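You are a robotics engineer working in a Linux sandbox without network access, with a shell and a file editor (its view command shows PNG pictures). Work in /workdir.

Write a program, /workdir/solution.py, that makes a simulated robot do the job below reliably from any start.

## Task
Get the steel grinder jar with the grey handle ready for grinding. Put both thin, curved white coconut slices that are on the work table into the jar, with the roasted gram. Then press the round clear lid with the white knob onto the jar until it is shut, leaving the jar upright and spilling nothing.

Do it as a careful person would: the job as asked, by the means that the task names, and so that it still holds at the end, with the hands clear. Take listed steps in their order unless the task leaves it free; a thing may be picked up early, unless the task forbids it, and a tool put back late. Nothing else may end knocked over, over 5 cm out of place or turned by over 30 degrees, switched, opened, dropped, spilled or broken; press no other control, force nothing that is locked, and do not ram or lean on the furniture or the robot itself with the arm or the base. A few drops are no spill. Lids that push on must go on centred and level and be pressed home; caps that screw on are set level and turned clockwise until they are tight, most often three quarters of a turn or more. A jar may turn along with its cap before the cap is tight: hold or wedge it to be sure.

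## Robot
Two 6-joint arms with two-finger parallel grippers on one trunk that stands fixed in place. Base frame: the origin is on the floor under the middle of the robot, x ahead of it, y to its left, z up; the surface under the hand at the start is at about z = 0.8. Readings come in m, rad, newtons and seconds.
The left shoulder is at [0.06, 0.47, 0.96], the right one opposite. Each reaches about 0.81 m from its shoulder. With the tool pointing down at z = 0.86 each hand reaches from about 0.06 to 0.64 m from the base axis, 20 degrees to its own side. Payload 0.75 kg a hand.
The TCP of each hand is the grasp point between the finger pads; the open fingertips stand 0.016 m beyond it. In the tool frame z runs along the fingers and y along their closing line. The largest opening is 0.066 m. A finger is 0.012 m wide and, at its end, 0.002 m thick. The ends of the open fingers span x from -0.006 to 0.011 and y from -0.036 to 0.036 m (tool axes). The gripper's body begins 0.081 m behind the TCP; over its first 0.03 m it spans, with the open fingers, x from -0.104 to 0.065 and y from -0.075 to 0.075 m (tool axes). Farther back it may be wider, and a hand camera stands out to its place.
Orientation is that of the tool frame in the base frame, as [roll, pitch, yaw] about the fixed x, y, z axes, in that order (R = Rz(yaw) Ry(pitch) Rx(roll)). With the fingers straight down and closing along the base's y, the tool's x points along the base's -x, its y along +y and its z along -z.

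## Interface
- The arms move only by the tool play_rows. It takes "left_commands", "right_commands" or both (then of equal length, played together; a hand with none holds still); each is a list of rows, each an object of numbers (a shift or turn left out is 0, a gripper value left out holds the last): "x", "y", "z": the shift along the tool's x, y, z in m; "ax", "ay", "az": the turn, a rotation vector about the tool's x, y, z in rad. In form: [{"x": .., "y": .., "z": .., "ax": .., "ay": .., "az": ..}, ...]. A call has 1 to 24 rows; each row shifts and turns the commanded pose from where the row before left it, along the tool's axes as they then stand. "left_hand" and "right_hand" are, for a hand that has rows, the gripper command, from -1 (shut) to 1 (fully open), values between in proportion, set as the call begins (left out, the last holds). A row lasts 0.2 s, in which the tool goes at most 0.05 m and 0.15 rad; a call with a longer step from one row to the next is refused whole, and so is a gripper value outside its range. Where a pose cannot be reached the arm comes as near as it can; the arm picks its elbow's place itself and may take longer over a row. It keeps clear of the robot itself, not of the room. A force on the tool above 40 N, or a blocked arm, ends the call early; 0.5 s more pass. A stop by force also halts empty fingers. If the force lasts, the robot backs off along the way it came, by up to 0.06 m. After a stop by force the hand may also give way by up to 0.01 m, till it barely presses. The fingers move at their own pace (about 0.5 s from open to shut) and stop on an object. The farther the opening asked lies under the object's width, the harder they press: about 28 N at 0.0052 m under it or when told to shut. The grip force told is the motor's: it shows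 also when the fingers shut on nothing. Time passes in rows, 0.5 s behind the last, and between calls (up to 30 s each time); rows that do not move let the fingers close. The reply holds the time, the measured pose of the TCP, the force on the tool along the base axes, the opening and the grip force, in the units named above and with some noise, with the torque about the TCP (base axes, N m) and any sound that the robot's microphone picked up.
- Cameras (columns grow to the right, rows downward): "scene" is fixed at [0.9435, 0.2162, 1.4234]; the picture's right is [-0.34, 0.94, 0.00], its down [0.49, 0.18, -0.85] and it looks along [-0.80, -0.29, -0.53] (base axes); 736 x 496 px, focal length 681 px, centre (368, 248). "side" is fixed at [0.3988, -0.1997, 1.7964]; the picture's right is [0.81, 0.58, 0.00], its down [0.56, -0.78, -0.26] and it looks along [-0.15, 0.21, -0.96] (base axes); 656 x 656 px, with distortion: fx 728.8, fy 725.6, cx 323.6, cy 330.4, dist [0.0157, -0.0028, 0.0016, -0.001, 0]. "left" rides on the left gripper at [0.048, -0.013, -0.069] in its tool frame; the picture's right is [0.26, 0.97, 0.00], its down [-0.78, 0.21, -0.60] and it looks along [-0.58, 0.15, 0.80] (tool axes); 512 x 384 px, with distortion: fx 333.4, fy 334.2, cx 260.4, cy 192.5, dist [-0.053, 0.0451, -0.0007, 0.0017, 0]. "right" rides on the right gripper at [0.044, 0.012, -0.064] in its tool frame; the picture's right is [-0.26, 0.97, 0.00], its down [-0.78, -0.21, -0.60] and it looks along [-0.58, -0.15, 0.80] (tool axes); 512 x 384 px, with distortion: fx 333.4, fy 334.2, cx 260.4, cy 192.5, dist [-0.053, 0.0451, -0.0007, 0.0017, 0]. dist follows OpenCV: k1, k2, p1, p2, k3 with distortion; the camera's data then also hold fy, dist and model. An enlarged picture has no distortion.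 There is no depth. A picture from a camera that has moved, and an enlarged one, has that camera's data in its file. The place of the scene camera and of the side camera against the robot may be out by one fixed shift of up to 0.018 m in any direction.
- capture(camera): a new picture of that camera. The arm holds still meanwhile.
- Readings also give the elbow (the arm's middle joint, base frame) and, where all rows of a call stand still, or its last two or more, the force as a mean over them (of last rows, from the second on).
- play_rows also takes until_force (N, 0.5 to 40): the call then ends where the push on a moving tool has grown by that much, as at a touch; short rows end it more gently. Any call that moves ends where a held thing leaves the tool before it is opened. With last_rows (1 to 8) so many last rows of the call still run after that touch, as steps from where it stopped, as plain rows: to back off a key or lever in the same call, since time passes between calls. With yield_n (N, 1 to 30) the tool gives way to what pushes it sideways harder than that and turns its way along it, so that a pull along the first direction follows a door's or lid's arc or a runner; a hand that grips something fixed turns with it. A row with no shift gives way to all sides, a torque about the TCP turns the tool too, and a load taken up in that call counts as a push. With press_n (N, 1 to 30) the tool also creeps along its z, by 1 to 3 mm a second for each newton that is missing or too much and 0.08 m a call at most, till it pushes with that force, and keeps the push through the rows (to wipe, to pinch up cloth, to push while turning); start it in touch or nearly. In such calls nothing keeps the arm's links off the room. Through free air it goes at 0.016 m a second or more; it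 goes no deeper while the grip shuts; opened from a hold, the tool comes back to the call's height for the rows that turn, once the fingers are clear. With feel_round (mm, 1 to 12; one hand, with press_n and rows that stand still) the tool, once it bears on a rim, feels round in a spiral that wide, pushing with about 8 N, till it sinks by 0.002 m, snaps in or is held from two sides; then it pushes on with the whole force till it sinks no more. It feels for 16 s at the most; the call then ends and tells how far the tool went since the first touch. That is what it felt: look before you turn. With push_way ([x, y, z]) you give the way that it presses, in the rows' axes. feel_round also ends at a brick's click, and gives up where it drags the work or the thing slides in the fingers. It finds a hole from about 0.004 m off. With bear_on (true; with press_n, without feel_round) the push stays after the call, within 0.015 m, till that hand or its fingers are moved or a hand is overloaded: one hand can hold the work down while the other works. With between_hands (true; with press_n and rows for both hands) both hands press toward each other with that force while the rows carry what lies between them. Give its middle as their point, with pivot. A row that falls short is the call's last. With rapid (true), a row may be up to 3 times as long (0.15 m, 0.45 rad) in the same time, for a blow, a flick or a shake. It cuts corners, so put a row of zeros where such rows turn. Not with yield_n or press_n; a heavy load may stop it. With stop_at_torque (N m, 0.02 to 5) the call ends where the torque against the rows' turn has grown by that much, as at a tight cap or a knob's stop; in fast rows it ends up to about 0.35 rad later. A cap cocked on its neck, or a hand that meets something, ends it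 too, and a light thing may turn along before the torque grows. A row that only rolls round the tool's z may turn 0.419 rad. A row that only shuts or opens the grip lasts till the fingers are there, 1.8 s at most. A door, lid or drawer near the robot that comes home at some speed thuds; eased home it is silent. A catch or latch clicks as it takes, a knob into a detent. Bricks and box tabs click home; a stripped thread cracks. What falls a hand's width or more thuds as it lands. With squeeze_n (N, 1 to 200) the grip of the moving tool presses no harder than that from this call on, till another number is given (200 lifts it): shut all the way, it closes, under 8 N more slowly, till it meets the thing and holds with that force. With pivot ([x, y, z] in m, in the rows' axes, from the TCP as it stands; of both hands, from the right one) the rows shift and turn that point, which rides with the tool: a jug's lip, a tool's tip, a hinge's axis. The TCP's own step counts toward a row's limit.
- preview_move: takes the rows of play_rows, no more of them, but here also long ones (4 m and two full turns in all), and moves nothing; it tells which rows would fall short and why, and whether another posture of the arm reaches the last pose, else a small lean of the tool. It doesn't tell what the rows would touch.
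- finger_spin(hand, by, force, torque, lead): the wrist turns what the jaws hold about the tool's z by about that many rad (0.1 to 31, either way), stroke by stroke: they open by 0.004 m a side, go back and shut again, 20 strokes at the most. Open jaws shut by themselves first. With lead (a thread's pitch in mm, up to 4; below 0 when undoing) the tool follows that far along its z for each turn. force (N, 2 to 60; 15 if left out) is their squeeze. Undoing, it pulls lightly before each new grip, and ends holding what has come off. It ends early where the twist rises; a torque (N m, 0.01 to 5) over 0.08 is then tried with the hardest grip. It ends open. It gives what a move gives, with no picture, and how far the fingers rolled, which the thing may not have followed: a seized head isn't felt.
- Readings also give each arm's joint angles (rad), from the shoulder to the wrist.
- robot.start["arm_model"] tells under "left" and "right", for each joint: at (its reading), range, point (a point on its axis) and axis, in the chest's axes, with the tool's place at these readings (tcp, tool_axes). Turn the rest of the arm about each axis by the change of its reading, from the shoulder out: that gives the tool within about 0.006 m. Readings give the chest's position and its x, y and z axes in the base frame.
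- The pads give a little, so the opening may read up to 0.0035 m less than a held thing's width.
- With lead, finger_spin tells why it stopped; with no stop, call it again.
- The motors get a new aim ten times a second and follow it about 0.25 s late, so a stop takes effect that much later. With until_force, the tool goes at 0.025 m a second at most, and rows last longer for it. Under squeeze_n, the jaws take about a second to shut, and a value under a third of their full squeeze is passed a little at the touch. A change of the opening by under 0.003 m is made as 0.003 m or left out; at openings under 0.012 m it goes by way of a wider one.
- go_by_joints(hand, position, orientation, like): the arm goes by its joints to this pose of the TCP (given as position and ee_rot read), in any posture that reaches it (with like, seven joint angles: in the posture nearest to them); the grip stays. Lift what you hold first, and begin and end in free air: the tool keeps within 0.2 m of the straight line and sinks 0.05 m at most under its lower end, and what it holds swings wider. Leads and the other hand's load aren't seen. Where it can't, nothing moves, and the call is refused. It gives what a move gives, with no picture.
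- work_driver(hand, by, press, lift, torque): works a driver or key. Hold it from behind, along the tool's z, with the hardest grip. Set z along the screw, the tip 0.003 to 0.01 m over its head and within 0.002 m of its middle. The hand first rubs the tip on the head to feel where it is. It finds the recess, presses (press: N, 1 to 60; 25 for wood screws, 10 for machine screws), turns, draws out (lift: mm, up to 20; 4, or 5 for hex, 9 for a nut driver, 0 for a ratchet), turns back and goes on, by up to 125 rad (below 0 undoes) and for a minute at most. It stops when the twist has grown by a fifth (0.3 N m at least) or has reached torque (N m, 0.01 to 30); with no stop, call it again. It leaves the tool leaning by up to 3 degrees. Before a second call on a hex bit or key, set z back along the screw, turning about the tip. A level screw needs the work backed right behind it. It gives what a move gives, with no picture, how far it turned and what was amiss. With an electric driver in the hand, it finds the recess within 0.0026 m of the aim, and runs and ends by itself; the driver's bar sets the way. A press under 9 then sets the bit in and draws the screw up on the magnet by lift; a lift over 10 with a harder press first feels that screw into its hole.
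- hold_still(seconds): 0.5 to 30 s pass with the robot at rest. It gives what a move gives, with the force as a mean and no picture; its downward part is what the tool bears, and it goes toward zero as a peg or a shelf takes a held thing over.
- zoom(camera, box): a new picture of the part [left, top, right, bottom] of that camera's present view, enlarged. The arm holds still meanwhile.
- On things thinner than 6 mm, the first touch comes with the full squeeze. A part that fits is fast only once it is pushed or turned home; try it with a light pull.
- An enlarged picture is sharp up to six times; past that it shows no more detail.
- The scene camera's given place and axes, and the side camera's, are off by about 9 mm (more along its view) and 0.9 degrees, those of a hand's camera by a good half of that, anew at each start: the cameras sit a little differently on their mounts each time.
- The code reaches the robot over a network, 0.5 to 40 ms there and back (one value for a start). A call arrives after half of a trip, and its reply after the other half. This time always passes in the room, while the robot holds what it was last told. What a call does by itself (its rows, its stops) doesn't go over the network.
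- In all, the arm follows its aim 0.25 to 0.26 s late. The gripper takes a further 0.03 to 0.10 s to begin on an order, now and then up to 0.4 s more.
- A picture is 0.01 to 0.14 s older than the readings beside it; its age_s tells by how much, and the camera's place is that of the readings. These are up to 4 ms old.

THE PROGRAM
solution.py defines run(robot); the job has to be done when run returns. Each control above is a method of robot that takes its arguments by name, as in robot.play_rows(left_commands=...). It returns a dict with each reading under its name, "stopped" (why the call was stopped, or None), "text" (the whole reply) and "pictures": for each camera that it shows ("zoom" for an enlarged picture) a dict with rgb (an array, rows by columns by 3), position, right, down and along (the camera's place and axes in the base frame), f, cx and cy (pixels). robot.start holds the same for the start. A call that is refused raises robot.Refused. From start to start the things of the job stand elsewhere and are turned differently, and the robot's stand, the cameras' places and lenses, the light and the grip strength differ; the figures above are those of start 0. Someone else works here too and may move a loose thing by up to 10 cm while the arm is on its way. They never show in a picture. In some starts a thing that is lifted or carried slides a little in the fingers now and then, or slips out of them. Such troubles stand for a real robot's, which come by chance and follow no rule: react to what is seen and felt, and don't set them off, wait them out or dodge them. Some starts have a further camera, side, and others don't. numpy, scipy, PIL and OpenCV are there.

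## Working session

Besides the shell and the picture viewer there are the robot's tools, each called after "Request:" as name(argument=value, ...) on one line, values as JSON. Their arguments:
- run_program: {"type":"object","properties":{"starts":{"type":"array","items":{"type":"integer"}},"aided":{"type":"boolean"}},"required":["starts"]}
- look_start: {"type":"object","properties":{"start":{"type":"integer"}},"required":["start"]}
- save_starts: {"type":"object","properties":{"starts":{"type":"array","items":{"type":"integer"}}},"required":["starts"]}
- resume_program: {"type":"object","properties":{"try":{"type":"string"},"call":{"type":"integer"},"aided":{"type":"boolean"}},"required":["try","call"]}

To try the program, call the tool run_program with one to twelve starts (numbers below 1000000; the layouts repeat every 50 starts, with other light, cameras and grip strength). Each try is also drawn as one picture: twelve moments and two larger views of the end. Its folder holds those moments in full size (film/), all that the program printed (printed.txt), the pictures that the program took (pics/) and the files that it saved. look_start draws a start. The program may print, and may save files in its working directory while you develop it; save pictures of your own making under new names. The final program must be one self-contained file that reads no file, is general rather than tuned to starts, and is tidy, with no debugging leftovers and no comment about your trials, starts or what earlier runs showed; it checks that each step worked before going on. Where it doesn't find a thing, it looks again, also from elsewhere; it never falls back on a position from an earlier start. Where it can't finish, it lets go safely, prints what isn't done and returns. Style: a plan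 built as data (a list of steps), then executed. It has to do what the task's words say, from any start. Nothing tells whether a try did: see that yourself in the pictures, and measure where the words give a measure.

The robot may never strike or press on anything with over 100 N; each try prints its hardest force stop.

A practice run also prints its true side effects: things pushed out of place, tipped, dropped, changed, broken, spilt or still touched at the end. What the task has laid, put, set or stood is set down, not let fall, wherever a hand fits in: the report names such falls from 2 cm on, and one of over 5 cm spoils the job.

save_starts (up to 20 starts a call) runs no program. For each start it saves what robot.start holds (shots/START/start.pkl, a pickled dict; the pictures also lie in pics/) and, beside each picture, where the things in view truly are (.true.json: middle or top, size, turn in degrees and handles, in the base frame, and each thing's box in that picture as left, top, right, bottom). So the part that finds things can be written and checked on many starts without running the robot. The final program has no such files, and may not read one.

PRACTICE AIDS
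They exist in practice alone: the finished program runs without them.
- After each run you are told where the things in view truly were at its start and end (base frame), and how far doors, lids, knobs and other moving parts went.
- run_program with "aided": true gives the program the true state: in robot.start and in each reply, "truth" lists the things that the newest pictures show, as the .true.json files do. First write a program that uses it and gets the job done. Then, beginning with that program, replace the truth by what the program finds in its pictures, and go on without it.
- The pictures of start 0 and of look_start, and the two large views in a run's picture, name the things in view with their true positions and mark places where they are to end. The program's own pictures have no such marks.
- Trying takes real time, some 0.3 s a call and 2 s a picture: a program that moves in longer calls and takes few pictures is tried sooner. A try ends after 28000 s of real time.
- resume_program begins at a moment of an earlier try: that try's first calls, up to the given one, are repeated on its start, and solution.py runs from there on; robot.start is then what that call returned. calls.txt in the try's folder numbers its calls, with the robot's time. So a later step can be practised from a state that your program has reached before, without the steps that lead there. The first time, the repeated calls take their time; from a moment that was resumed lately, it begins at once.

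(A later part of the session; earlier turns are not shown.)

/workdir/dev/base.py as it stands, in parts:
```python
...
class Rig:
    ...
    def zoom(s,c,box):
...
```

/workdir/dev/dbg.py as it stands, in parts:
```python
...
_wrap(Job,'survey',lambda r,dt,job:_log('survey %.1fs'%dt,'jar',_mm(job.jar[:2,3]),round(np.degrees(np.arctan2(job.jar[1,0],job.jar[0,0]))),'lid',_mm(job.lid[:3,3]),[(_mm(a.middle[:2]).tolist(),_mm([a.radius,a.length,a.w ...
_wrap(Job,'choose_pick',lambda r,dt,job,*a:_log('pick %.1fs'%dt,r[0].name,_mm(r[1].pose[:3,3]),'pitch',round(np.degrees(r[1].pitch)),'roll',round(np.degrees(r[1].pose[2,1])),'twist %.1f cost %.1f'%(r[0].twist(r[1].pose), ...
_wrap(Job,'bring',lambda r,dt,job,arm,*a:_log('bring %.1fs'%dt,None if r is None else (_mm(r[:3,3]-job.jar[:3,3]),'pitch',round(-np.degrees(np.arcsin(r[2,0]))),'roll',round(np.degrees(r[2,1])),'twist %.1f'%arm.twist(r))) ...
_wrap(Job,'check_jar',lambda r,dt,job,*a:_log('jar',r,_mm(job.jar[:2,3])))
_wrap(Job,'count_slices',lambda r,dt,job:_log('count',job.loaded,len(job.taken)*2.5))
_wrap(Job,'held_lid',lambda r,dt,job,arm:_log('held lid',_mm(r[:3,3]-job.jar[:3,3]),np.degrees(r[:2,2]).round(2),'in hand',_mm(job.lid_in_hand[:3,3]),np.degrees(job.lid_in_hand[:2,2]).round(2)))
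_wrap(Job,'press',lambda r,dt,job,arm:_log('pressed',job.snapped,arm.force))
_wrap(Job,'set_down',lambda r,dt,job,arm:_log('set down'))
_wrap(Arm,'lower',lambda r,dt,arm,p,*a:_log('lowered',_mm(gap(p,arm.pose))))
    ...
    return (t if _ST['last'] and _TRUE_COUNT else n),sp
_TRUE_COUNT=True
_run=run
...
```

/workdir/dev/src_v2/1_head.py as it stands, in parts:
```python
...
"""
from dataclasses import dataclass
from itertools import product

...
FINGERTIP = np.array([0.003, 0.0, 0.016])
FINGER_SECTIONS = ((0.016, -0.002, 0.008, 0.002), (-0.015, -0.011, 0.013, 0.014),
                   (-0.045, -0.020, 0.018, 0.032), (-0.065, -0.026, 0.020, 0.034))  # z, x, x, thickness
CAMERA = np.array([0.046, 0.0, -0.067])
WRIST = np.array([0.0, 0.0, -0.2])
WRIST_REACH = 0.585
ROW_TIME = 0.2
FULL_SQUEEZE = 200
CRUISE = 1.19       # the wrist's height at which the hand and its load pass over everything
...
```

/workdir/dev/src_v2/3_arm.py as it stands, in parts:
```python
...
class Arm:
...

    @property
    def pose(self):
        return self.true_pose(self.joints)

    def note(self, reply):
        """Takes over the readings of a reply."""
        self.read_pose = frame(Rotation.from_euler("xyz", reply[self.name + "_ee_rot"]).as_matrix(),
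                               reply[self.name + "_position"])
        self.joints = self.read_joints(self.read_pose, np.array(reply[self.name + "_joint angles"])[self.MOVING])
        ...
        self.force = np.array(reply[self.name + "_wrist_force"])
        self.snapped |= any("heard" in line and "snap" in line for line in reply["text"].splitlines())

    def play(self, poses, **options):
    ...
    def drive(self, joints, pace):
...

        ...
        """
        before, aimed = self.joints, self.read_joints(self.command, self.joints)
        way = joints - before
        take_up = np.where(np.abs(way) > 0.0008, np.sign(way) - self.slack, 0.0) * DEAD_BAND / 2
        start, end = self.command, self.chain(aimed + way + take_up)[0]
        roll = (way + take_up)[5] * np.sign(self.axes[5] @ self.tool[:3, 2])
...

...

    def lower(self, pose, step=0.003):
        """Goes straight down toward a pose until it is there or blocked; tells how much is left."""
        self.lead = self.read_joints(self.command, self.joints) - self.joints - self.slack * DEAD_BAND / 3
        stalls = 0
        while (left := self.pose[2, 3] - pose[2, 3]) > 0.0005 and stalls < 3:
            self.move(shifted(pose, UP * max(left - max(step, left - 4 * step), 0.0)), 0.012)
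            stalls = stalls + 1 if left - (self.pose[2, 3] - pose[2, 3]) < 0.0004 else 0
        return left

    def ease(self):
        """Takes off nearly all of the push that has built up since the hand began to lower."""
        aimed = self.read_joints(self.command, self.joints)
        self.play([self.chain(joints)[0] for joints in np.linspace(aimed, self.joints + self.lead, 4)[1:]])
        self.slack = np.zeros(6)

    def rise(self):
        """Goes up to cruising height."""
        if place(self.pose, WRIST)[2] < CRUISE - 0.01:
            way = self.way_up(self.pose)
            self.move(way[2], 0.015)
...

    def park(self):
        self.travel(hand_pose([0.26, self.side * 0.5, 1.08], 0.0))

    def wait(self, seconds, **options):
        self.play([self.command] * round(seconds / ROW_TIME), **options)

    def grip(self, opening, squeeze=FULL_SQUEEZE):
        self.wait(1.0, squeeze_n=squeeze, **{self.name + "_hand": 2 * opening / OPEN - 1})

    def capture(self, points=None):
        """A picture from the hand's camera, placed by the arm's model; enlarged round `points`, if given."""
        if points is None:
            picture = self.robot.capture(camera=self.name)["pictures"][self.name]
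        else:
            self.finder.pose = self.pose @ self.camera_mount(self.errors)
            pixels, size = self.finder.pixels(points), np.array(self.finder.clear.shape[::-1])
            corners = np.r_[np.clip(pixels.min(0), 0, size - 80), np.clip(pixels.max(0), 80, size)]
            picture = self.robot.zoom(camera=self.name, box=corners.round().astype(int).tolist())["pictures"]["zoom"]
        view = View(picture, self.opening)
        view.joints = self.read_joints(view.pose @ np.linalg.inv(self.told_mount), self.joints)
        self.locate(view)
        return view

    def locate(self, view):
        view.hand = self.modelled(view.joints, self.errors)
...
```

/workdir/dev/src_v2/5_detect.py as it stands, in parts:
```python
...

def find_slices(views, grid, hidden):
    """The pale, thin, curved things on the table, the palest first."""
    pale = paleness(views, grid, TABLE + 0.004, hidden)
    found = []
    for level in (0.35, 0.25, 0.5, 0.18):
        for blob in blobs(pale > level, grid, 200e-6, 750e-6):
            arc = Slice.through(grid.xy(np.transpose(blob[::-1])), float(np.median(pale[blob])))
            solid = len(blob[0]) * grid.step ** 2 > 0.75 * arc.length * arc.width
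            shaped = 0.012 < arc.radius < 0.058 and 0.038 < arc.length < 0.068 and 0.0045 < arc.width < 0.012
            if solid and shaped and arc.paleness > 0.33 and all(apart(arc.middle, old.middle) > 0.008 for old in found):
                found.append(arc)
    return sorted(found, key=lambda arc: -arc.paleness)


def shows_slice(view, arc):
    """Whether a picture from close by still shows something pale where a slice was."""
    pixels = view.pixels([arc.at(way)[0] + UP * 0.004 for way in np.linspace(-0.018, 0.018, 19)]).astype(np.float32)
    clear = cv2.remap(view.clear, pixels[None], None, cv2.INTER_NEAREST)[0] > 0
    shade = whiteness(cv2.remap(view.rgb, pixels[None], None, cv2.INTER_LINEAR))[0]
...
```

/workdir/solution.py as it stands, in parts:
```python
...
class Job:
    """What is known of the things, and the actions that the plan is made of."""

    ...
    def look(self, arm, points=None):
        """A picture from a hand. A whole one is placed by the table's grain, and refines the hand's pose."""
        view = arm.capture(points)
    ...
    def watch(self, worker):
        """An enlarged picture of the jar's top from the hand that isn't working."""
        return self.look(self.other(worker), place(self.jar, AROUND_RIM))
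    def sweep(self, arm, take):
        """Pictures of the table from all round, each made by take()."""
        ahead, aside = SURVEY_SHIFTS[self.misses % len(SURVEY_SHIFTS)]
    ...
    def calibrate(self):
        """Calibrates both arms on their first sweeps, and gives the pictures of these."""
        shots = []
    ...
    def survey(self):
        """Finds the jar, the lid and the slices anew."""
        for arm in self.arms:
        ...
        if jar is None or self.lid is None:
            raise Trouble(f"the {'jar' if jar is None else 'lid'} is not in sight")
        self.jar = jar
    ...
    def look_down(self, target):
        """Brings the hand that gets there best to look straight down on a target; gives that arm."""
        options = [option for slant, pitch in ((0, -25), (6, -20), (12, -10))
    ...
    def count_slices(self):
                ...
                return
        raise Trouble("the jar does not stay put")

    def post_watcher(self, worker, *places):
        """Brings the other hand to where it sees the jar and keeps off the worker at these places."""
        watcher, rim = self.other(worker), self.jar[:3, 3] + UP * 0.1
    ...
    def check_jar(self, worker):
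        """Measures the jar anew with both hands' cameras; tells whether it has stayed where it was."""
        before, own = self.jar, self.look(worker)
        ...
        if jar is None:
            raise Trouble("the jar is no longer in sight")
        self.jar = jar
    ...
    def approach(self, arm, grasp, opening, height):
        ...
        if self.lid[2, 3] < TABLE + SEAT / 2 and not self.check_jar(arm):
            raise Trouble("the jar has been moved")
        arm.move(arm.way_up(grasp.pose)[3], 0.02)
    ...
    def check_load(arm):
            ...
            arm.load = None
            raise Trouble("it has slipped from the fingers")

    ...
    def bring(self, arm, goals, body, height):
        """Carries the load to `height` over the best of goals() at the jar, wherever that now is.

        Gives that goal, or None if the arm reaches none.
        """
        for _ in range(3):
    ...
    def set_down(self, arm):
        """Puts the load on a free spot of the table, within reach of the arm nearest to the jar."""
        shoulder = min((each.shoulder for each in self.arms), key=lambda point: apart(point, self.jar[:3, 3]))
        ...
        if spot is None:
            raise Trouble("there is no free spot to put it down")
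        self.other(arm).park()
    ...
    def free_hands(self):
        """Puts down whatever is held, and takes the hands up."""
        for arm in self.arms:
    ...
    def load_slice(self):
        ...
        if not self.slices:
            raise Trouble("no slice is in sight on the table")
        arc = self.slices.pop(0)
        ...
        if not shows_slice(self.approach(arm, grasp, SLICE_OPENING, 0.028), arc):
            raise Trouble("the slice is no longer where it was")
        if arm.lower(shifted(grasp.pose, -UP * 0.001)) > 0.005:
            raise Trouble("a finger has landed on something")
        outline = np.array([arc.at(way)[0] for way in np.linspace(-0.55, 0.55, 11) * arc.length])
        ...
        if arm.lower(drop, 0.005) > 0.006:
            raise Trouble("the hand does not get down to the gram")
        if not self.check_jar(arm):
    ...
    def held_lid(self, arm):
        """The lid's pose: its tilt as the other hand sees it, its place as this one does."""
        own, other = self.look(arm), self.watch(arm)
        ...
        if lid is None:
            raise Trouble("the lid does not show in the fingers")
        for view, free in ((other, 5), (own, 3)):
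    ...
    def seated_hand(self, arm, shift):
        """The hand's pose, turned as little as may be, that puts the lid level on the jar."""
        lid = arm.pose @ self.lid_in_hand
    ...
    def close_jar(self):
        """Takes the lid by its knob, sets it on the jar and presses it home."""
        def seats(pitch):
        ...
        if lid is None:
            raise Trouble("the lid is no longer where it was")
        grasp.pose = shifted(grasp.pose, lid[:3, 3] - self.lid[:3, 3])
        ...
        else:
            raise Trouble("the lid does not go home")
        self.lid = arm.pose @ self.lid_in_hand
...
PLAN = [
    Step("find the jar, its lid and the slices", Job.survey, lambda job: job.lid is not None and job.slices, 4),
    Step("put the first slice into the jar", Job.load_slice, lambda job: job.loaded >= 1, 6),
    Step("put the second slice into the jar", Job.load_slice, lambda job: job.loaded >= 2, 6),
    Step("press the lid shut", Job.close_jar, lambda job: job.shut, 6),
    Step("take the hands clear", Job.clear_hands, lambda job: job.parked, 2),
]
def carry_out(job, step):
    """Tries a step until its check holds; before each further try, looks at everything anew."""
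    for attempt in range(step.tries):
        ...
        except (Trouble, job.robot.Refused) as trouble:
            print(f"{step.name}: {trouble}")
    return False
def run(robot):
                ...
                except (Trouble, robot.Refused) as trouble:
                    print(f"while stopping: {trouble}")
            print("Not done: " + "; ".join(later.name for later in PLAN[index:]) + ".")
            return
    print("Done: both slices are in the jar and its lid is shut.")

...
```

```bash
cd /workdir && python3 - <<'E'
import re
def sub(f,a,b):
    s=open(f).read(); assert s.count(a)==1,(f,a[:60],s.count(a)); open(f,'w').write(s.replace(a,b))
f='dev/src/1_head.py'
sub(f,'from dataclasses import dataclass\n','from dataclasses import dataclass, replace\nfrom functools import lru_cache\n')
sub(f,'''FINGER_SECTIONS = ((0.016, -0.002, 0.008, 0.002), (-0.015, -0.011, 0.013, 0.014),
                   (-0.045, -0.020, 0.018, 0.032), (-0.065, -0.026, 0.020, 0.034))  # z, x, x, thickness
''','''FINGER_SECTIONS = (         # z, least x, greatest x, thickness
    (0.016, -0.002, 0.008, 0.002),
    (-0.015, -0.014, 0.013, 0.014),
    (-0.045, -0.026, 0.018, 0.032),
    (-0.065, -0.027, 0.020, 0.034))
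HAND_PARTS = (              # least x, greatest x, greatest y, the z at which the part begins
    (-0.024, 0.024, 0.077, -0.076),
    (-0.033, 0.033, 0.077, -0.092),
    (0.020, 0.068, 0.032, -0.060),
    (-0.113, -0.030, 0.034, -0.092))
''')
f='dev/src/3_arm.py'
sub(f,'''        self.snapped |= any("heard" in line and "snap" in line for line in reply["text"].splitlines())
''','''        self.listen(reply)

    def listen(self, reply):
        self.snapped |= any("heard" in line and "snap" in line for line in reply["text"].splitlines())
''')
sub(f,'''    def note(self, reply):''','''    @property
    def aim(self):
        """The joint angles that are commanded."""
        return self.read_joints(self.command, self.joints)

    def note(self, reply):''')
sub(f,'''        before, aimed = self.joints, self.read_joints(self.command, self.joints)
''','''        before = self.joints
''')
sub(f,'self.chain(aimed + way + take_up)[0]','self.chain(self.aim + way + take_up)[0]')
s=open(f).read()
a=s.index('    def lower('); b=s.index('    def rise(')
s=s[:a]+'''    def lower(self, pose, step=0.003):
        """Goes straight down toward a pose until it is there or blocked; tells how much is left."""
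        stalls, free = 0, True
        while (left := self.pose[2, 3] - pose[2, 3]) > 0.0005 and stalls < 3:
            if free:
                self.lead = self.aim - self.joints - self.slack * DEAD_BAND / 3
            way = min(left, max(step, left - 4 * step))
            self.move(shifted(pose, UP * (left - way)), 0.012)
            gone = left - (self.pose[2, 3] - pose[2, 3])
            stalls = stalls + 1 if gone < 0.0004 else 0
            free = free and gone > 0.8 * way
        return left

    def ease(self):
        """Takes off nearly all of the push that has built up in lowering."""
        self.play([self.chain(joints)[0] for joints in np.linspace(self.aim, self.joints + self.lead, 4)[1:]])
        self.slack = np.zeros(6)

'''+s[b:]
a=s.index('    def park('); b=s.index('    def locate(')
s=s[:a]+'''    def park(self):
        pose = hand_pose([0.26, self.side * 0.5, 1.08], 0.0)
        if np.abs(gap(self.pose, pose)).max() > 0.05:
            self.travel(pose)

    def grip(self, opening, squeeze=FULL_SQUEEZE):
        self.play([self.command] * 5, squeeze_n=squeeze, **{self.name + "_hand": 2 * opening / OPEN - 1})

    def capture(self, points=None):
        """A picture from the hand's camera, placed by the arm's model; enlarged round `points`, if given."""
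        if points is None:
            reply = self.robot.capture(camera=self.name)
        else:
            self.finder.pose = self.pose @ self.camera_mount(self.errors)
            pixels, size = self.finder.pixels(points), np.array(self.finder.clear.shape[::-1])
            corners = np.r_[np.clip(pixels.min(0), 0, size - 80), np.clip(pixels.max(0), 80, size)]
            reply = self.robot.zoom(camera=self.name, box=corners.round().astype(int).tolist())
        self.listen(reply)
        view = View(reply["pictures"][self.name if points is None else "zoom"], self.opening)
        view.joints = self.read_joints(view.pose @ np.linalg.inv(self.told_mount), self.joints)
        self.locate(view)
        return view

'''+s[b:]
open(f,'w').write(s)
sub('dev/src/1_head.py','ROW_TIME = 0.2\n','')

f='dev/src/5_detect.py'
sub(f,'''    @property
    def middle(self):
        return self.at(0.0)[0]
''','''    @property
    def middle(self):
        return self.at(0.0)[0]

    @property
    def line(self):
        return np.array([self.at(way)[0] for way in np.linspace(-0.5, 0.5, 13) * self.length])
''')
s=open(f).read()
a=s.index('def find_slices('); b=s.index('def shows_slice(')
s=s[:a]+'''def find_slices(views, grid, hidden):
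    """The pale, thin, curved things that lie by themselves on the table, the palest first."""
    pale = paleness(views, grid, TABLE + 0.004, hidden)
    found = []
    for level in (0.35, 0.25, 0.5, 0.18):
        for blob in blobs(pale > level, grid, 200e-6, 750e-6):
            arc = Slice.through(grid.xy(np.transpose(blob[::-1])), float(np.median(pale[blob])))
            solid = len(blob[0]) * grid.step ** 2 > 0.75 * arc.length * arc.width
            shaped = 0.012 < arc.radius < 0.058 and 0.038 < arc.length < 0.068 and 0.0045 < arc.width < 0.012
            if solid and shaped and all(apart(arc.middle, old.middle) > 0.008 for old in found):
                distance = cKDTree(arc.line[:, :2]).query(grid.points(), distance_upper_bound=0.022)[0]
                unrest = np.median(np.abs(pale[(distance > 0.009) & (distance < 0.022)]))
                if arc.paleness > max(0.33, 3.5 * unrest):
                    found.append(arc)
    return sorted(found, key=lambda arc: -arc.paleness)


'''+s[b:]
s=s.replace('''    pixels = view.pixels([arc.at(way)[0] + UP * 0.004 for way in np.linspace(-0.018, 0.018, 19)]).astype(np.float32)
''','''    pixels = view.pixels(arc.line[2:-2] + UP * 0.004).astype(np.float32)
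''')
open(f,'w').write(s)
E
cat > dev/src/6_plan.py <<'E'


# ------------------------------------------------------------------------ choosing hand poses

PITCHES = np.radians([0, -10, 10, -20, 20, -30, 30])
HEADINGS = np.radians(np.arange(0, 360, 15))
NO_POINTS = np.zeros((0, 3))
SLICE_OPENING = 0.022
LID_OPENING = 0.055
KNOB = np.array([0.0, 0.0, 0.045])      # where the TCP grips the lid, from the lid's foot
ROOM = 0.006                            # the least that the hand keeps from the things


@dataclass(frozen=True)
class Option:
    """A pose of the hand for some purpose; the more awkward, the more it costs."""
    cost: float
    pose: np.ndarray
    pitch: float = 0.0
    opening: float = OPEN


@dataclass(frozen=True)
class Load:
    """A thing in the fingers."""
    pitch: float
    foot: np.ndarray        # the point that it stands on, in the tool frame
    points: np.ndarray      # its outline, in the tool frame


@lru_cache
def hand_surface(opening):
    """Points all over the fingers, the camera and the gripper's body."""
    sections = [finger_corners(side, opening).reshape(-1, 4, 3) for side in (-1, 1)]
    fingers = [np.linspace(finger[:-1], finger[1:], 6).reshape(-1, 3) for finger in sections]
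    parts = [box(np.linspace(back, front, 8), np.linspace(-half, half, round(half / 0.005)), (z, z - 0.015, z - 0.03))
             for back, front, half, z in HAND_PARTS]
    return np.vstack(fingers + parts)


def clearance(points, jar, lid=None):
    """The least distance from these points to the jar and the lid."""
    def over(sideways, upward):
        return np.hypot(np.maximum(sideways, 0), np.maximum(upward, 0)).min()

    x, y, z = place(np.linalg.inv(jar), points).T
    radius = np.hypot(x, y)
    least = min(over(np.abs(radius - 0.056) - 0.004, z - 0.104), over(radius - 0.066, z - 0.04),
                over(np.maximum(np.abs(x - 0.089) - 0.036, np.abs(y) - 0.016), z - 0.113))
    if lid is not None:
        x, y, z = place(np.linalg.inv(lid), points).T
        least = min(least, over(np.hypot(x, y) - 0.06, z - 0.02), over(np.hypot(x, y) - 0.016, z - 0.047))
    return least


def slice_grasps(arc):
    """Grasps across a slice. It is so thin that only upright fingers, their tips on the table, can lift it."""
    for way, flip, skew in product((0.0, -0.005, 0.005, -0.01, 0.01), (0.0, np.pi), np.radians([0, -10, 10, -20, 20])):
        point, heading = arc.at(way)
        pose = hand_pose(point, heading + flip + skew, point=FINGERTIP)
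        yield Option(150 * abs(way) + 6 * abs(skew), pose, 0.0, SLICE_OPENING)


def drag_grasps(arc):
    """Leaning grasps, across a slice or from end to end, by which it can be dragged."""
    middle, along = arc.at(0.0)
    chord = (arc.line[0] + arc.line[-1]) / 2
    for pitch, flip, skew in product(PITCHES, (0.0, np.pi), np.radians([0, -12, 12])):
        corner = FINGERTIP + [0.003 * np.sign(pitch), 0.0, 0.0]
        lift, cost = UP * 0.002 * abs(np.sin(pitch)), 5 * abs(pitch) + 8 * abs(skew)
        yield Option(cost, hand_pose(middle + lift, along + flip + skew, pitch, point=corner), pitch, SLICE_OPENING)
        yield Option(cost + 1, hand_pose(chord + lift, along + np.pi / 2 + flip + skew, pitch, point=corner), pitch)


def slice_drops(jar, outline, taken):
    """Poses that hold a slice just over the gram, if possible beside the spindle and the `taken` spots."""
    taken = cKDTree(place(jar, np.vstack([taken, np.zeros(3)]))[:, :2])
    for heading, ahead, aside in product(HEADINGS, (0.0, -0.008, 0.008), (0.0, -0.012, 0.012, -0.02, 0.02)):
        point = np.r_[jar[:2, 3], GRAM + 0.014] + ahead * direction(heading) + aside * direction(heading + np.pi / 2)
        distances = taken.query(place(hand_pose(point, heading, point=FINGERTIP), outline)[:, :2])[0]
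        overlap = np.mean(np.clip(1.5 - distances / 0.011, 0, 1))
        for pitch, roll in product(PITCHES, np.radians([0, 10, 18] if aside else [0]) * np.sign(aside)):
            cost = 4 * abs(pitch) + 3 * abs(roll) + 6 * overlap
            yield Option(cost, hand_pose(point, heading, pitch, roll, FINGERTIP), pitch, SLICE_OPENING)


def knob_grasps(lid, pitches):
    """Grasps on the knob of a lid at this pose; leaning toward the camera spoils its view."""
    for heading, pitch in product(HEADINGS, pitches):
        pose = lid @ hand_pose(KNOB, heading, pitch, point=(0.002, 0.0, 0.0))
        yield Option(3 * abs(pitch) + 10 * max(pitch, 0), pose, pitch, LID_OPENING)


def viewpoints(target, distance, slant, pitch):
    """Poses from which the hand's camera sees a target at this distance and slant from above."""
    for heading in HEADINGS:
        eye = target + distance * (UP * np.cos(slant) - direction(heading) * np.sin(slant))
        yield Option(distance * 10 + slant * 5, hand_pose(eye, heading, pitch, point=CAMERA), pitch)


def cheapest(arm, options, jar, lid=None, load=NO_POINTS):
    """The cheapest option that an arm can come down to clear of jar and lid, or None."""
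    twist, ranked = arm.twist(arm.pose), []
    for option in options:
        stretch = np.linalg.norm(arm.wrist(option.pose) + UP * 0.02)
        if stretch < WRIST_REACH - 0.003 and abs(arm.twist(option.pose)) < 2.9:
            strain = 40 * max(stretch - 0.565, 0) + 0.2 * abs(arm.twist(option.pose) - twist)
            ranked.append(replace(option, cost=option.cost + strain))
    best = None
    for option in sorted(ranked, key=lambda option: option.cost):
        if best and option.cost >= best.cost:
            break
        body = np.vstack([hand_surface(option.opening), load])
        if clearance(place(option.pose, body), jar, lid) > ROOM:
            way = arm.way_up(option.pose)
            room = clearance(np.vstack([place(pose, body) for pose in way]), jar, lid)
            cost = option.cost + 400 * max(0.013 - room, 0)
            if room > ROOM and (not best or cost < best.cost):
                if arm.joints_for(way[0]) is not None and arm.joints_for(way[-1]) is not None:
                    best = replace(option, cost=cost)
    return best
E
cat > dev/src/7_job.py <<'E'


# ----------------------------------------------------------------------------------- the job

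# Poses of the left hand for looking over the table (x, y, z, heading and pitch in degrees);
# the right hand mirrors them.
SURVEY = ((0.20, 0.27, 1.10, -15, -12), (0.22, 0.08, 1.08, -15, -12), (0.38, 0.36, 1.08, -105, -10),
          (0.36, 0.20, 1.00, -95, 0), (0.50, 0.22, 1.02, 175, -10), (0.34, 0.04, 1.00, 70, -5))
SURVEY_SHIFTS = ((0.0, 0.0), (0.0, -0.03), (0.0, 0.05))     # for looking again from elsewhere
SPARE_SPOTS = box(np.arange(0.26, 0.47, 0.02), np.arange(-0.28, 0.29, 0.02), [TABLE])
AROUND_RIM = cylinder((0.08, 0.09), (0.07, 0.15))
SLICES = 2
SLICE_SQUEEZE = 7       # a slice breaks under a firm grip
HANDOVER_COST = 15.0
EMPTY = 0.0007          # the opening under which the fingers hold nothing


class Job:
    """What is known of the things, and the actions that the plan is made of."""

    def __init__(self, robot):
        self.robot = robot
        self.arms = [Arm(robot, name) for name in ("left", "right")]
        self.table = None
        self.misses = 0                 # surveys in a row that did not find everything
        self.jar = self.lid = None      # poses of their feet
        self.lid_in_hand = None
        self.slices = []                # those on the table
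        self.released = 0               # the slices let go over the gram
        self.loaded = 0                 # the slices known to lie in the jar
        self.taken = NO_POINTS          # the spots in the jar that these cover
        self.parked = False

    def other(self, arm):
        return self.arms[arm is self.arms[0]]

    @property
    def snapped(self):
        return any(arm.snapped for arm in self.arms)

    @property
    def shut(self):
        """Whether the lid was heard to go home, and was last seen to sit on the jar."""
        if self.lid is None or not self.snapped:
            return False
        return np.linalg.norm(self.lid[:3, 3] - self.jar[:3, 3] - UP * SEAT) < 0.007 and tilt_of(self.lid) < 0.05

    # Looking.

    def look(self, arm, points=None):
        """A picture from a hand. A whole one is placed by the table's grain, and refines the hand's pose."""
        view = arm.capture(points)
        view.mask_fingers()
        modelled = view.hand
        if points is None and self.table.settle(view):
            arm.touch_up = view.hand @ np.linalg.inv(modelled)
        else:
            view.hand, view.pose = arm.touch_up @ view.hand, arm.touch_up @ view.pose
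        return view

    def watch(self, worker):
        """An enlarged picture of the jar's top from the hand that isn't working."""
        return self.look(self.other(worker), place(self.jar, AROUND_RIM))

    def sweep(self, arm, take):
        """Pictures of the table from all round, each made by take()."""
        self.other(arm).park()
        arm.rise()
        arm.grip(OPEN)
        ahead, aside = SURVEY_SHIFTS[self.misses % len(SURVEY_SHIFTS)]
        views = []
        for x, y, z, heading, pitch in SURVEY:
            position = x + ahead, arm.side * (y + aside), z
            arm.move(hand_pose(position, arm.side * np.radians(heading), np.radians(pitch)))
            views.append(take())
        arm.park()
        return views

    def calibrate(self):
        """Calibrates both arms on their first sweeps, and gives the pictures of these."""
        shots = []
        for arm in self.arms:
            views = self.sweep(arm, arm.capture)
            find_mount(arm, views)
            for view in views:
                arm.locate(view)
                view.mask_fingers()
                shots.append((arm, view))
        self.table = TableMap(shots)
        return [view for _, view in shots]

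    def survey(self):
        """Finds the jar, the lid and the slices anew."""
        if self.table is None:
            views = self.calibrate()
        else:
            views = [view for arm in self.arms for view in self.sweep(arm, lambda: self.look(arm))]
        self.misses += 1
        self.slices = []
        area = Grid(WORK_AREA, 0.002)
        jar, self.lid = find_jar(views, area), find_standing(views, LID_RING, area)
        if self.lid is None and self.jar is not None:
            self.lid = find_standing(views, LID_RING, Grid.around(self.jar[:2, 3], 0.06, 0.002), TABLE + SEAT, 5)
            jar = self.jar if jar is None and self.lid is not None else jar
        if jar is None or self.lid is None:
            raise Trouble(f"the {'jar' if jar is None else 'lid'} is not in sight")
        self.jar = jar
        if self.loaded < SLICES:
            hidden = place(jar, JAR_BODY), place(jar, JAR_HANDLE), place(self.lid, LID_BODY)
            self.slices = find_slices(views, Grid(WORK_AREA, 0.001), hidden)[:SLICES]
            counts = [self.released, SLICES - len(self.slices)]
            counts.append(self.count_slices() if any(counts) else 0)
            self.loaded = self.released = int(np.median(counts))
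        if len(self.slices) + self.loaded >= SLICES:
            self.misses = 0

    def look_down(self, target):
        """Brings the hand that gets there best to look straight down on a target; gives that arm."""
        options = [option for slant, pitch in ((0, -25), (6, -20), (12, -10))
                   for option in viewpoints(target, 0.23, np.radians(slant), np.radians(pitch))]
        choices = [(cheapest(arm, options, self.jar), arm) for arm in self.arms]
        choices = [(option.cost + 3 * apart(arm.pose[:3, 3], target), option, arm) for option, arm in choices if option]
        if not choices:
            raise Trouble("no hand can look down on the jar")
        _, option, arm = min(choices, key=lambda choice: choice[0])
        self.post_watcher(arm, option.pose[:3, 3])
        arm.grip(OPEN)
        arm.travel(option.pose)
        return arm

    def count_slices(self):
        """How many slices are to be seen in the jar."""
        for _ in range(3):
            arm = self.look_down(np.r_[self.jar[:2, 3], GRAM])
            if self.check_jar(arm):
                view = self.look(arm, place(self.jar, cylinder((0.06, GRAM - TABLE))))
                count, self.taken = slices_in_jar(view, self.jar)
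                return count
        raise Trouble("the jar does not stay put")

    def post_watcher(self, worker, *places):
        """Brings the other hand to where it sees the jar and keeps off the worker at these places."""
        watcher, rim = self.other(worker), self.jar[:3, 3] + UP * 0.1
        options = []
        for distance, slant, pitch in ((0.4, 49, 20), (0.47, 49, 20), (0.5, 58, 28), (0.6, 62, 30)):
            for option in viewpoints(rim, distance, np.radians(slant), np.radians(pitch)):
                spot = option.pose[:3, 3]
                if all(apart(spot, each) > 0.22 and watcher.side * (spot - each)[1] > 0.15 for each in (rim, *places)):
                    cost = option.cost + 3 * apart(spot, watcher.pose[:3, 3]) - 8 * watcher.side * (spot - rim)[1]
                    options.append(replace(option, cost=cost))
        choice = cheapest(watcher, options, self.jar)
        if choice is None:
            watcher.park()
        elif np.abs(gap(watcher.pose, choice.pose)).max() > 0.05:
            watcher.travel(choice.pose)
            self.look(watcher)

    def check_jar(self, worker):
        """Measures the jar anew with both hands' cameras; tells whether it has stayed where it was."""
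        before, own = self.jar, self.look(worker)
        jar = fit_band([own, self.watch(worker)], JAR_RIM, before)
        if jar is None or apart(jar[:3, 3], before[:3, 3]) > 0.004:
            views = [own, self.look(self.other(worker))]
            centre = search_band(views, JAR_RIM, Grid.around(before[:2, 3], 0.12, 0.002))[0]
            views[1] = self.look(self.other(worker), AROUND_RIM + np.r_[centre, TABLE])
            jar = find_jar(views, Grid.around(centre, 0.01, 0.002))
        if jar is None:
            raise Trouble("the jar is no longer in sight")
        self.jar = jar
        return apart(jar[:3, 3], before[:3, 3]) < 0.004

    # Picking up and putting down.

    def choose_pick(self, grasps, goals, lid):
        """The arm and the grasp by which a thing is best brought to one of goals(grasp), or else handed over."""
        plans = []
        for pitch, arm in product(PITCHES, self.arms):
            least = min((cost for cost, _, _ in plans), default=np.inf)
            grasp = cheapest(arm, (each for each in grasps if each.pitch == pitch and each.cost < least), self.jar, lid)
            if grasp and grasp.cost < least:
                goal = cheapest(arm, goals(grasp), self.jar)
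                plans.append((grasp.cost + (goal.cost if goal else HANDOVER_COST), arm, grasp))
        return min(plans, key=lambda plan: plan[0], default=(None, None, None))[1:]

    def approach(self, arm, grasp):
        """Brings the open hand to a little over a grasp, and gives its picture from there."""
        self.post_watcher(arm, grasp.pose[:3, 3])
        arm.rise()
        arm.grip(grasp.opening)
        arm.travel(grasp.pose)
        way = arm.way_up(grasp.pose)
        arm.move(way[5], 0.03)
        open_jar_near = self.lid[2, 3] < TABLE + SEAT / 2 and apart(grasp.pose[:3, 3], self.jar[:3, 3]) < 0.3
        if open_jar_near and not self.check_jar(arm):
            raise Trouble("the jar has been moved")
        arm.move(way[3], 0.02)
        arm.move(arm.raised(grasp.pose, 0.028), 0.02)
        return self.look(arm)

    def shut_on(self, arm, squeeze, least, most):
        """Shuts the fingers on a thing whose width lies between these limits."""
        arm.grip(0.0, squeeze)
        width, force = arm.opening, arm.squeeze
        if not least < width < most or force > squeeze + 5:
            self.let_go(arm)
            raise Trouble(f"the fingers closed to {width * 1000:.0f} mm, with {force:.0f} N")

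    def lift(self, arm, pitch, foot, points):
        """Lifts what is in the fingers: a thing that stands on `foot`, with this outline."""
        to_tool = np.linalg.inv(arm.pose)
        arm.load = Load(pitch, place(to_tool, foot), place(to_tool, points))
        arm.move(arm.raised(arm.pose, 0.014), 0.012, within=0.004)
        self.check_load(arm)
        arm.rise()
        self.check_load(arm)

    @staticmethod
    def check_load(arm):
        if arm.opening < EMPTY:
            raise Trouble("it has slipped from the fingers")

    @staticmethod
    def let_go(arm):
        arm.grip(np.clip(arm.opening + 0.012, 0.018, OPEN))
        arm.load = None
        arm.rise()

    def bring(self, arm, goals, height, outline=NO_POINTS):
        """Carries the load to `height` over the best of goals() at the jar, wherever that now is.

        Gives that goal, or None if the arm reaches none.
        """
        for _ in range(3):
            goal = cheapest(arm, goals(), self.jar, load=outline)
            if goal is None:
                return None
            self.post_watcher(arm)
            arm.travel(goal.pose)
            arm.move(arm.raised(goal.pose, height), 0.02)
            self.check_load(arm)
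            before = self.jar
            if self.check_jar(arm):
                return shifted(goal.pose, self.jar[:3, 3] - before[:3, 3])
        raise Trouble("the jar does not stay put")

    def spare_spots(self, shoulder, start):
        """Free spots of the table, each with a cost that grows away from `start` and out of easy reach."""
        for spot in SPARE_SPOTS:
            room = clearance(LID_BODY + spot, self.jar, self.lid)
            if room > 0.015 and all(apart(spot, arc.middle) > 0.09 for arc in self.slices):
                yield 100 * max(apart(spot, shoulder), 0.5) + 100 * max(0.05 - room, 0) + 10 * apart(spot, start), spot

    def set_down(self, arm):
        """Puts the load on a free spot of the table, within reach of the arm nearest to the jar."""
        shoulder = min((each.shoulder for each in self.arms), key=lambda point: apart(point, self.jar[:3, 3]))
        options = [Option(cost, hand_pose(spot, heading, arm.load.pitch, point=arm.load.foot))
                   for cost, spot in self.spare_spots(shoulder, arm.pose[:3, 3]) for heading in HEADINGS]
        spot = cheapest(arm, options, self.jar, self.lid, arm.load.points)
        if spot is None:
            raise Trouble("there is no free spot to put it down")
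        self.other(arm).park()
        arm.travel(spot.pose)
        arm.move(arm.raised(spot.pose, 0.025), 0.02)
        self.look(arm)
        arm.lower(shifted(spot.pose, -UP * 0.002))
        arm.ease()
        self.let_go(arm)

    def free_hands(self):
        """Puts down whatever is held, and takes the hands up."""
        for arm in self.arms:
            if arm.load is not None:
                arm.play([arm.command] * 5)
                if arm.opening < EMPTY or self.shut:
                    self.let_go(arm)
            arm.rise()
            if arm.load is not None:
                self.set_down(arm)

    # The slices.

    def pinch(self, arm, grasp, arc):
        """Brings the fingertips down on both sides of a slice, and shuts them gently."""
        if not shows_slice(self.approach(arm, grasp), arc):
            raise Trouble("the slice is no longer where it was")
        left = arm.lower(shifted(grasp.pose, -UP * 0.002))
        arm.ease()
        if left > 0.0055:
            raise Trouble("a finger has landed on something")
        if grasp.opening == SLICE_OPENING:
            arm.grip(0.013)
            self.shut_on(arm, SLICE_SQUEEZE, 0.002, 0.0115)
        else:
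            self.shut_on(arm, SLICE_SQUEEZE, 0.03, 0.062)

    def drag_slice(self, arc):
        """Drags a slice that no upright hand can get at to a spot where one can."""
        def way_to(spot):
            return np.linspace(0, spot - arc.middle, round(apart(spot, arc.middle) / 0.015) + 2)[1:]

        def free(spot):
            points = np.vstack([place(grasp.pose, hand_surface(grasp.opening)), arc.line])
            swept = (points + way_to(spot)[:, None]).reshape(-1, 3)
            return (clearance(swept, self.jar, self.lid) > ROOM
                    and all(cKDTree(swept).query(other.line)[0].min() > 0.012 for other in self.slices)
                    and arm.joints_for(shifted(grasp.pose, spot - arc.middle)) is not None)

        arm, grasp = self.choose_pick(list(drag_grasps(arc)), lambda grasp: (), self.lid)
        spots = [] if arm is None else sorted(self.spare_spots(arm.shoulder, arc.middle), key=lambda each: each[0])
        spot = next((spot for _, spot in spots if free(spot)), None)
        if spot is None:
            raise Trouble("no hand can get at the slice")
        self.pinch(arm, grasp, arc)
        start = arm.pose
        try:
            for shift in way_to(spot):
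                arm.move(shifted(start, shift), 0.008)
        finally:
            self.let_go(arm)

    def load_slice(self):
        """Brings one slice from the table onto the gram, or else to where it is easier to get at."""
        def drops(grasp):
            return slice_drops(self.jar, place(np.linalg.inv(grasp.pose), arc.line), self.taken)

        if not self.slices:
            raise Trouble("no slice is in sight on the table")
        arc = self.slices.pop(0)
        arm, grasp = self.choose_pick(list(slice_grasps(arc)), drops, self.lid)
        if arm is None:
            return self.drag_slice(arc)
        self.pinch(arm, grasp, arc)
        self.lift(arm, 0.0, place(arm.pose, FINGERTIP) - UP * 0.005, arc.line + UP * 0.003)

        drop = self.bring(arm, lambda: drops(grasp), 0.07, arm.load.points)
        if drop is None:
            return self.set_down(arm)
        arm.move(arm.raised(drop, 0.05), 0.012, within=0.003)
        arm.move(arm.raised(drop, 0.015), 0.012)
        if arm.lower(drop, 0.005) > 0.006:
            raise Trouble("the hand does not get down to the gram")
        if not self.check_jar(arm):
            raise Trouble("the jar has been moved")
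        self.check_load(arm)
        self.let_go(arm)
        self.released += 1
        self.loaded = min(self.count_slices(), self.released)

    # The lid.

    def seats(self, grasp):
        """The hand's poses with the lid, held by this grasp, on the jar."""
        return knob_grasps(frame(position=self.jar[:3, 3] + UP * SEAT), [grasp.pitch])

    def take_lid(self):
        """Lifts the lid by its knob; gives the arm and the grasp."""
        arm, grasp = self.choose_pick(list(knob_grasps(self.lid, PITCHES)), self.seats, None)
        if arm is None:
            raise Trouble("no hand can get at the lid")
        lid = fit_band([self.approach(arm, grasp)], LID_RING, self.lid, 3)
        if lid is None:
            raise Trouble("the lid is no longer where it was")
        pose = shifted(grasp.pose, lid[:3, 3] - self.lid[:3, 3])
        if arm.lower(pose) > 0.003:
            raise Trouble("a finger has landed on something")
        arm.move(pose, 0.012, within=0.0015)
        self.shut_on(arm, FULL_SQUEEZE, 0.022, 0.035)
        self.lid_in_hand, self.lid = np.linalg.inv(arm.pose) @ lid, None
        self.lift(arm, grasp.pitch, lid[:3, 3], place(lid, LID_BODY))
        return arm, grasp

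    def held_lid(self, arm):
        """The lid's pose: its tilt as the other hand sees it, its place as this one does."""
        self.check_load(arm)
        own, other = self.look(arm), self.watch(arm)
        lid = fit_band([own, other], LID_RING, own.hand @ self.lid_in_hand, 5, (0.012, 0.005, 0.002))
        if lid is None:
            raise Trouble("the lid does not show in the fingers")
        for view, free in ((other, 5), (own, 3)):
            refined = fit_band([view], LID_RING, lid, free, (0.003, 0.002))
            lid = lid if refined is None else refined
        self.lid_in_hand = np.linalg.inv(own.hand) @ lid
        return lid

    def seated_hand(self, arm):
        """The hand's pose, turned as little as may be, that puts the lid level on the jar."""
        lid = self.held_lid(arm)
        change = np.r_[self.jar[:3, 3] + UP * SEAT - lid[:3, 3], np.cross(lid[:3, 2], UP)]
        return nudge(change, lid[:3, 3]) @ arm.pose

    def seat_lid(self, arm):
        """Lowers the lid until its skirt is inside the jar's rim; tells whether it got there.

        A lid that has caught on the rim leans; it is eased up and moved toward its low side.
        """
        for height in (0.02, 0.011):
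            arm.move(shifted(self.seated_hand(arm), UP * height), 0.012, within=0.0015)
        seat = self.seated_hand(arm)
        for _ in range(4):
            arm.lower(seat, 0.002)
            lid = self.held_lid(arm)
            if tilt_of(lid) < 0.028 and lid[2, 3] < TABLE + SEAT + 0.003:
                return True
            arm.ease()
            seat[:2, 3] = arm.pose[:2, 3] + 0.002 * lid[:2, 2] / np.linalg.norm(lid[:2, 2])
            arm.move(shifted(arm.pose, UP * 0.003), 0.012)
            arm.move(shifted(seat, UP * 0.006), 0.012, within=0.001)
        return False

    def press(self, arm):
        """Presses straight down, harder and harder, until the lid snaps home or the arm nears its limit."""
        start = arm.pose
        for _ in range(14):
            if self.snapped or arm.force[2] > 28 or np.linalg.norm(arm.force) > 35:
                break
            arm.move(shifted(start, UP * (arm.pose[2, 3] - start[2, 3] - 0.004)), 0.012)
        arm.ease()

    def close_jar(self):
        """Takes the lid by its knob, sets it on the jar and presses it home."""
        arm, grasp = self.take_lid()
        for each in self.arms:
            each.snapped = False
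        for _ in range(3):
            if self.bring(arm, lambda: self.seats(grasp), 0.04) is None:
                return self.set_down(arm)
            try:
                if self.seat_lid(arm):
                    self.press(arm)
            except Trouble as trouble:
                self.check_load(arm)
                print(f"while setting the lid on: {trouble}")
            if self.snapped:
                break
        else:
            raise Trouble("the lid does not go home")
        self.lid = frame(position=self.jar[:3, 3] + UP * SEAT)
        self.let_go(arm)
        arm = self.look_down(self.lid[:3, 3] - UP * 0.04)
        self.lid = fit_band([self.look(arm), self.watch(arm)], LID_RING, self.lid, 5, (0.01, 0.005, 0.002))

    def clear_hands(self):
        for arm in self.arms:
            arm.park()
        self.parked = True


@dataclass(frozen=True)
class Step:
    name: str
    act: object
    done: object
    tries: int


PLAN = [
    Step("find the jar, its lid and the slices", Job.survey, lambda job: job.lid is not None and job.slices, 4),
    Step("put the first slice into the jar", Job.load_slice, lambda job: job.loaded >= 1, 8),
    Step("put the second slice into the jar", Job.load_slice, lambda job: job.loaded >= 2, 8),
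    Step("press the lid shut", Job.close_jar, lambda job: job.shut, 6),
    Step("take the hands clear", Job.clear_hands, lambda job: job.parked, 2),
]


def carry_out(job, step):
    """Tries a step until its check holds; before each further try, looks at everything anew."""
    for attempt in range(step.tries):
        try:
            if attempt:
                job.free_hands()
                job.survey()
            if not step.done(job):
                step.act(job)
            if step.done(job):
                return True
        except (Trouble, job.robot.Refused) as trouble:
            print(f"{step.name}: {trouble}")
    return False


def run(robot):
    job = Job(robot)
    for index, step in enumerate(PLAN):
        if not carry_out(job, step):
            for tidy_up in (job.free_hands, job.clear_hands):
                try:
                    tidy_up()
                except (Trouble, robot.Refused) as trouble:
                    print(f"while stopping: {trouble}")
            print("Not done: " + "; ".join(later.name for later in PLAN[index:]) + ".")
            return
    print("Done: both slices are in the jar and its lid is shut.")
E
python3 - <<'E'
f='/workdir/dev/dbg.py'; s=open(f).read()
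s=s.replace("_log('pick %.1fs'%dt,r[0].name,","_log('pick none') if r[0] is None else _log('pick %.1fs'%dt,'open',r[1].opening,r[0].name,")
s=s.replace("_log('count',job.loaded,","_log('count',r,")
s=s.replace("_TRUE_COUNT=True","_TRUE_COUNT=False")
s=s.replace("_wrap(Job,'set_down'","_wrap(Job,'seat_lid',lambda r,dt,job,arm:_log('seated',r))\n_wrap(Job,'drag_slice',lambda r,dt,job,arc:_log('dragged'))\n_wrap(Job,'shut_on',lambda r,dt,job,arm,*a:_log('shut on',arm.opening,arm.squeeze))\n_wrap(Job,'set_down'")
open(f,'w').write(s)
E
dev/build.sh dbg && cat > /tmp/t2.py <<'E'
exec(open('dev/vl.py').read())
from mont import load
import time
class R: pass
for i in range(30):
    r=R(); r.start=load(i); job=Job(r); T=truth(i)
    g=lambda n:[t for t in T if t['name']==n]
    if not (g('jar spindle') and g('grinder jar') and g('grinder jar lid')): print(i,'missing'); continue
    c=np.array(g('jar spindle')[0]['centre']); h=np.array(g('grinder jar')[0]['handles'][0])
    job.jar=frame(turn(UP*np.arctan2(*(h-c)[1::-1])),[*c[:2],TABLE]); job.lid=frame(position=[*g('grinder jar lid')[0]['centre'][:2],TABLE])
    out=[]
    t0=time.time()
    for t in g('coconut slice'):
      for flip in (1,-1):
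        R0,L,sag=(0.0185,0.047,0.007) if t['size'][0]<0.047 else (0.039,0.056,0.005)
        f=np.radians(t['yaw'])+flip*np.pi/2; m=np.array(t['centre'][:2])+sag*direction(f)[:2]
        arc=Slice(m-R0*direction(f)[:2],R0,f,L,0.008,0.7)
        drops=lambda grasp: slice_drops(job.jar, place(np.linalg.inv(grasp.pose), arc.line), job.taken)
        arm,gr=job.choose_pick(list(slice_grasps(arc)),drops,job.lid)
        if arm is None:
            arm,gr=job.choose_pick(list(drag_grasps(arc)),lambda g:(),job.lid)
            out.append('DRAG '+('none' if arm is None else '%s p%d o%d c%.1f'%(arm.name[0],np.degrees(gr.pitch),gr.opening*1e3,gr.cost)))
        else:
            d=cheapest(arm,drops(gr),job.jar,load=place(np.linalg.inv(gr.pose), arc.line))
            out.append('%s c%.1f -> '%(arm.name[0],gr.cost)+('HANDOVER' if d is None else 'p%d r%d c%.1f'%(round(np.degrees(d.pitch)),round(np.degrees(d.pose[2,1])),d.cost)))
    arm,gr=job.choose_pick(list(knob_grasps(job.lid,PITCHES)),job.seats,None)
    s=cheapest(arm,job.seats(gr),job.jar)
    print(i,out,'lid',arm.name[0],round(np.degrees(gr.pitch)),None if s is None else round(s.cost,1),'%.0fs'%(time.time()-t0),flush=True)
E
timeout 570 python3 /tmp/t2.py
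```

```text
0 ['r c0.0 -> p0 r10 c1.2', 'r c0.0 -> p0 r10 c1.0', 'r c0.2 -> p0 r10 c0.9', 'r c0.2 -> p0 r-10 c1.3'] lid l 0 0.0 3s
1 ['DRAG r p10 o66 c2.2', 'DRAG r p10 o66 c2.2', 'r c0.1 -> p20 r0 c6.8', 'r c0.1 -> p20 r0 c6.8'] lid l 0 0.0 1s
2 ['r c0.1 -> p0 r10 c1.2', 'r c0.1 -> p0 r10 c1.0', 'r c5.5 -> p0 r10 c1.3', 'r c4.4 -> p0 r10 c1.1'] lid l -10 0.8 3s
3 ['r c0.5 -> p0 r10 c1.3', 'r c1.0 -> p0 r10 c1.4', 'r c0.2 -> p0 r-10 c1.5', 'r c0.2 -> p0 r10 c1.0'] lid l 0 0.0 3s
4 ['DRAG r p-29 o22 c4.9', 'DRAG r p-20 o22 c3.9', 'r c0.9 -> p0 r10 c0.9', 'r c1.5 -> p0 r10 c0.9'] lid l 0 0.0 2s
5 ['r c0.4 -> HANDOVER', 'r c0.8 -> HANDOVER', 'r c0.2 -> HANDOVER', 'r c0.2 -> HANDOVER'] lid l 0 0.0 2s
6 ['r c0.2 -> p0 r18 c2.1', 'r c0.2 -> p10 r10 c2.4', 'r c0.1 -> p0 r18 c2.5', 'r c0.1 -> p0 r18 c2.1'] lid l 0 0.0 3s
7 missing
8 ['r c0.6 -> p0 r10 c1.0', 'r c2.8 -> p0 r-10 c1.2', 'r c0.3 -> p0 r10 c0.9', 'r c0.3 -> p0 r-10 c1.0'] lid l 0 1.0 4s
9 ['r c0.5 -> HANDOVER', 'r c0.6 -> HANDOVER', 'r c0.1 -> HANDOVER', 'r c0.1 -> HANDOVER'] lid l 0 0.0 2s
10 ['r c0.8 -> p0 r-10 c1.4', 'r c1.0 -> p0 r-10 c1.6', 'r c4.7 -> p0 r-10 c1.4', 'r c2.1 -> p0 r-10 c1.2'] lid l 0 0.0 3s
11 ['r c0.2 -> p0 r10 c1.1', 'r c0.2 -> p0 r10 c1.2', 'r c0.9 -> p0 r10 c0.9', 'r c0.3 -> p0 r-10 c1.2'] lid l 0 0.0 3s
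12 ['r c0.3 -> HANDOVER', 'r c0.3 -> HANDOVER', 'r c0.3 -> HANDOVER', 'r c0.3 -> HANDOVER'] lid l -10 0.8 2s
13 ['r c0.0 -> p0 r10 c1.3', 'r c0.0 -> p0 r10 c1.1', 'r c0.3 -> p0 r10 c0.9', 'r c0.3 -> p0 r-10 c1.3'] lid l 0 0.0 3s
14 ['r c4.2 -> p10 r10 c1.9', 'r c1.6 -> p0 r10 c1.4', 'r c0.2 -> p0 r10 c1.4', 'r c0.2 -> p0 r-10 c1.8'] lid l -20 2.0 3s
15 missing
16 ['DRAG r p20 o22 c1.8', 'DRAG r p20 o22 c1.8', 'r c0.0 -> p0 r-10 c1.3', 'r c0.0 -> p0 r10 c0.9'] lid l 0 0.0 1s
17 ['DRAG r p-20 o22 c2.2', 'DRAG r p-10 o22 c1.7', 'r c0.2 -> p0 r-10 c1.3', 'r c0.3 -> p0 r10 c0.9'] lid l 0 0.0 2s
18 ['r c0.2 -> p0 r10 c1.8', 'r c0.2 -> p0 r10 c1.6', 'r c0.2 -> p0 r-10 c1.8', 'r c0.2 -> p0 r10 c1.4'] lid l 0 0.0 3s
19 ['r c0.2 -> HANDOVER', 'r c0.2 -> HANDOVER', 'r c0.2 -> HANDOVER', 'r c0.2 -> HANDOVER'] lid l 0 0.0 2s
20 ['DRAG r p0 o66 c1.8', 'r c0.6 -> p10 r10 c2.3', 'r c0.2 -> p0 r18 c2.0', 'r c0.2 -> p0 r18 c2.4'] lid l -10 0.8 2s
21 ['r c0.2 -> HANDOVER', 'r c0.2 -> HANDOVER', 'r c0.1 -> HANDOVER', 'r c0.1 -> HANDOVER'] lid l 0 0.0 2s
22 ['r c0.1 -> p10 r10 c2.3', 'r c0.1 -> p0 r18 c2.1', 'DRAG r p10 o22 c1.2', 'DRAG r p10 o22 c1.2'] lid l 0 0.0 1s
23 ['l c0.9 -> p0 r-10 c1.0', 'l c0.2 -> p0 r10 c1.1', 'l c2.2 -> p0 r10 c0.9', 'l c0.5 -> p0 r-10 c0.9'] lid l 0 0.0 3s
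24 ['r c0.1 -> p0 r-10 c1.1', 'r c0.1 -> p0 r10 c1.1', 'DRAG r p10 o22 c1.0', 'DRAG r p10 o22 c1.0'] lid l -10 1.1 2s
25 ['DRAG r p-10 o66 c2.2', 'DRAG r p20 o22 c1.9', 'DRAG l p-20 o22 c1.9', 'DRAG r p20 o66 c2.8'] lid l 0 0.0 0s
26 ['r c0.8 -> p10 r18 c4.3', 'r c0.6 -> p20 r10 c4.3', 'r c0.1 -> p10 r18 c4.3', 'r c0.1 -> p20 r10 c4.2'] lid l 0 0.0 3s
27 ['r c0.2 -> p0 r-18 c2.8', 'r c0.2 -> p10 r18 c2.7', 'r c0.0 -> p10 r18 c2.7', 'r c0.0 -> p0 r-18 c2.8'] lid l -30 1.9 3s
28 ['r c0.3 -> p0 r10 c1.2', 'r c0.3 -> p0 r10 c1.4', 'r c1.9 -> p0 r10 c1.0', 'r c1.9 -> p0 r-10 c1.4'] lid l 0 0.0 2s
29 ['r c5.0 -> p10 r18 c4.3', 'DRAG r p10 o22 c1.4', 'l c1.5 -> p0 r-10 c1.1', 'r c0.2 -> p20 r10 c4.2'] lid l 0 0.0 2s
```

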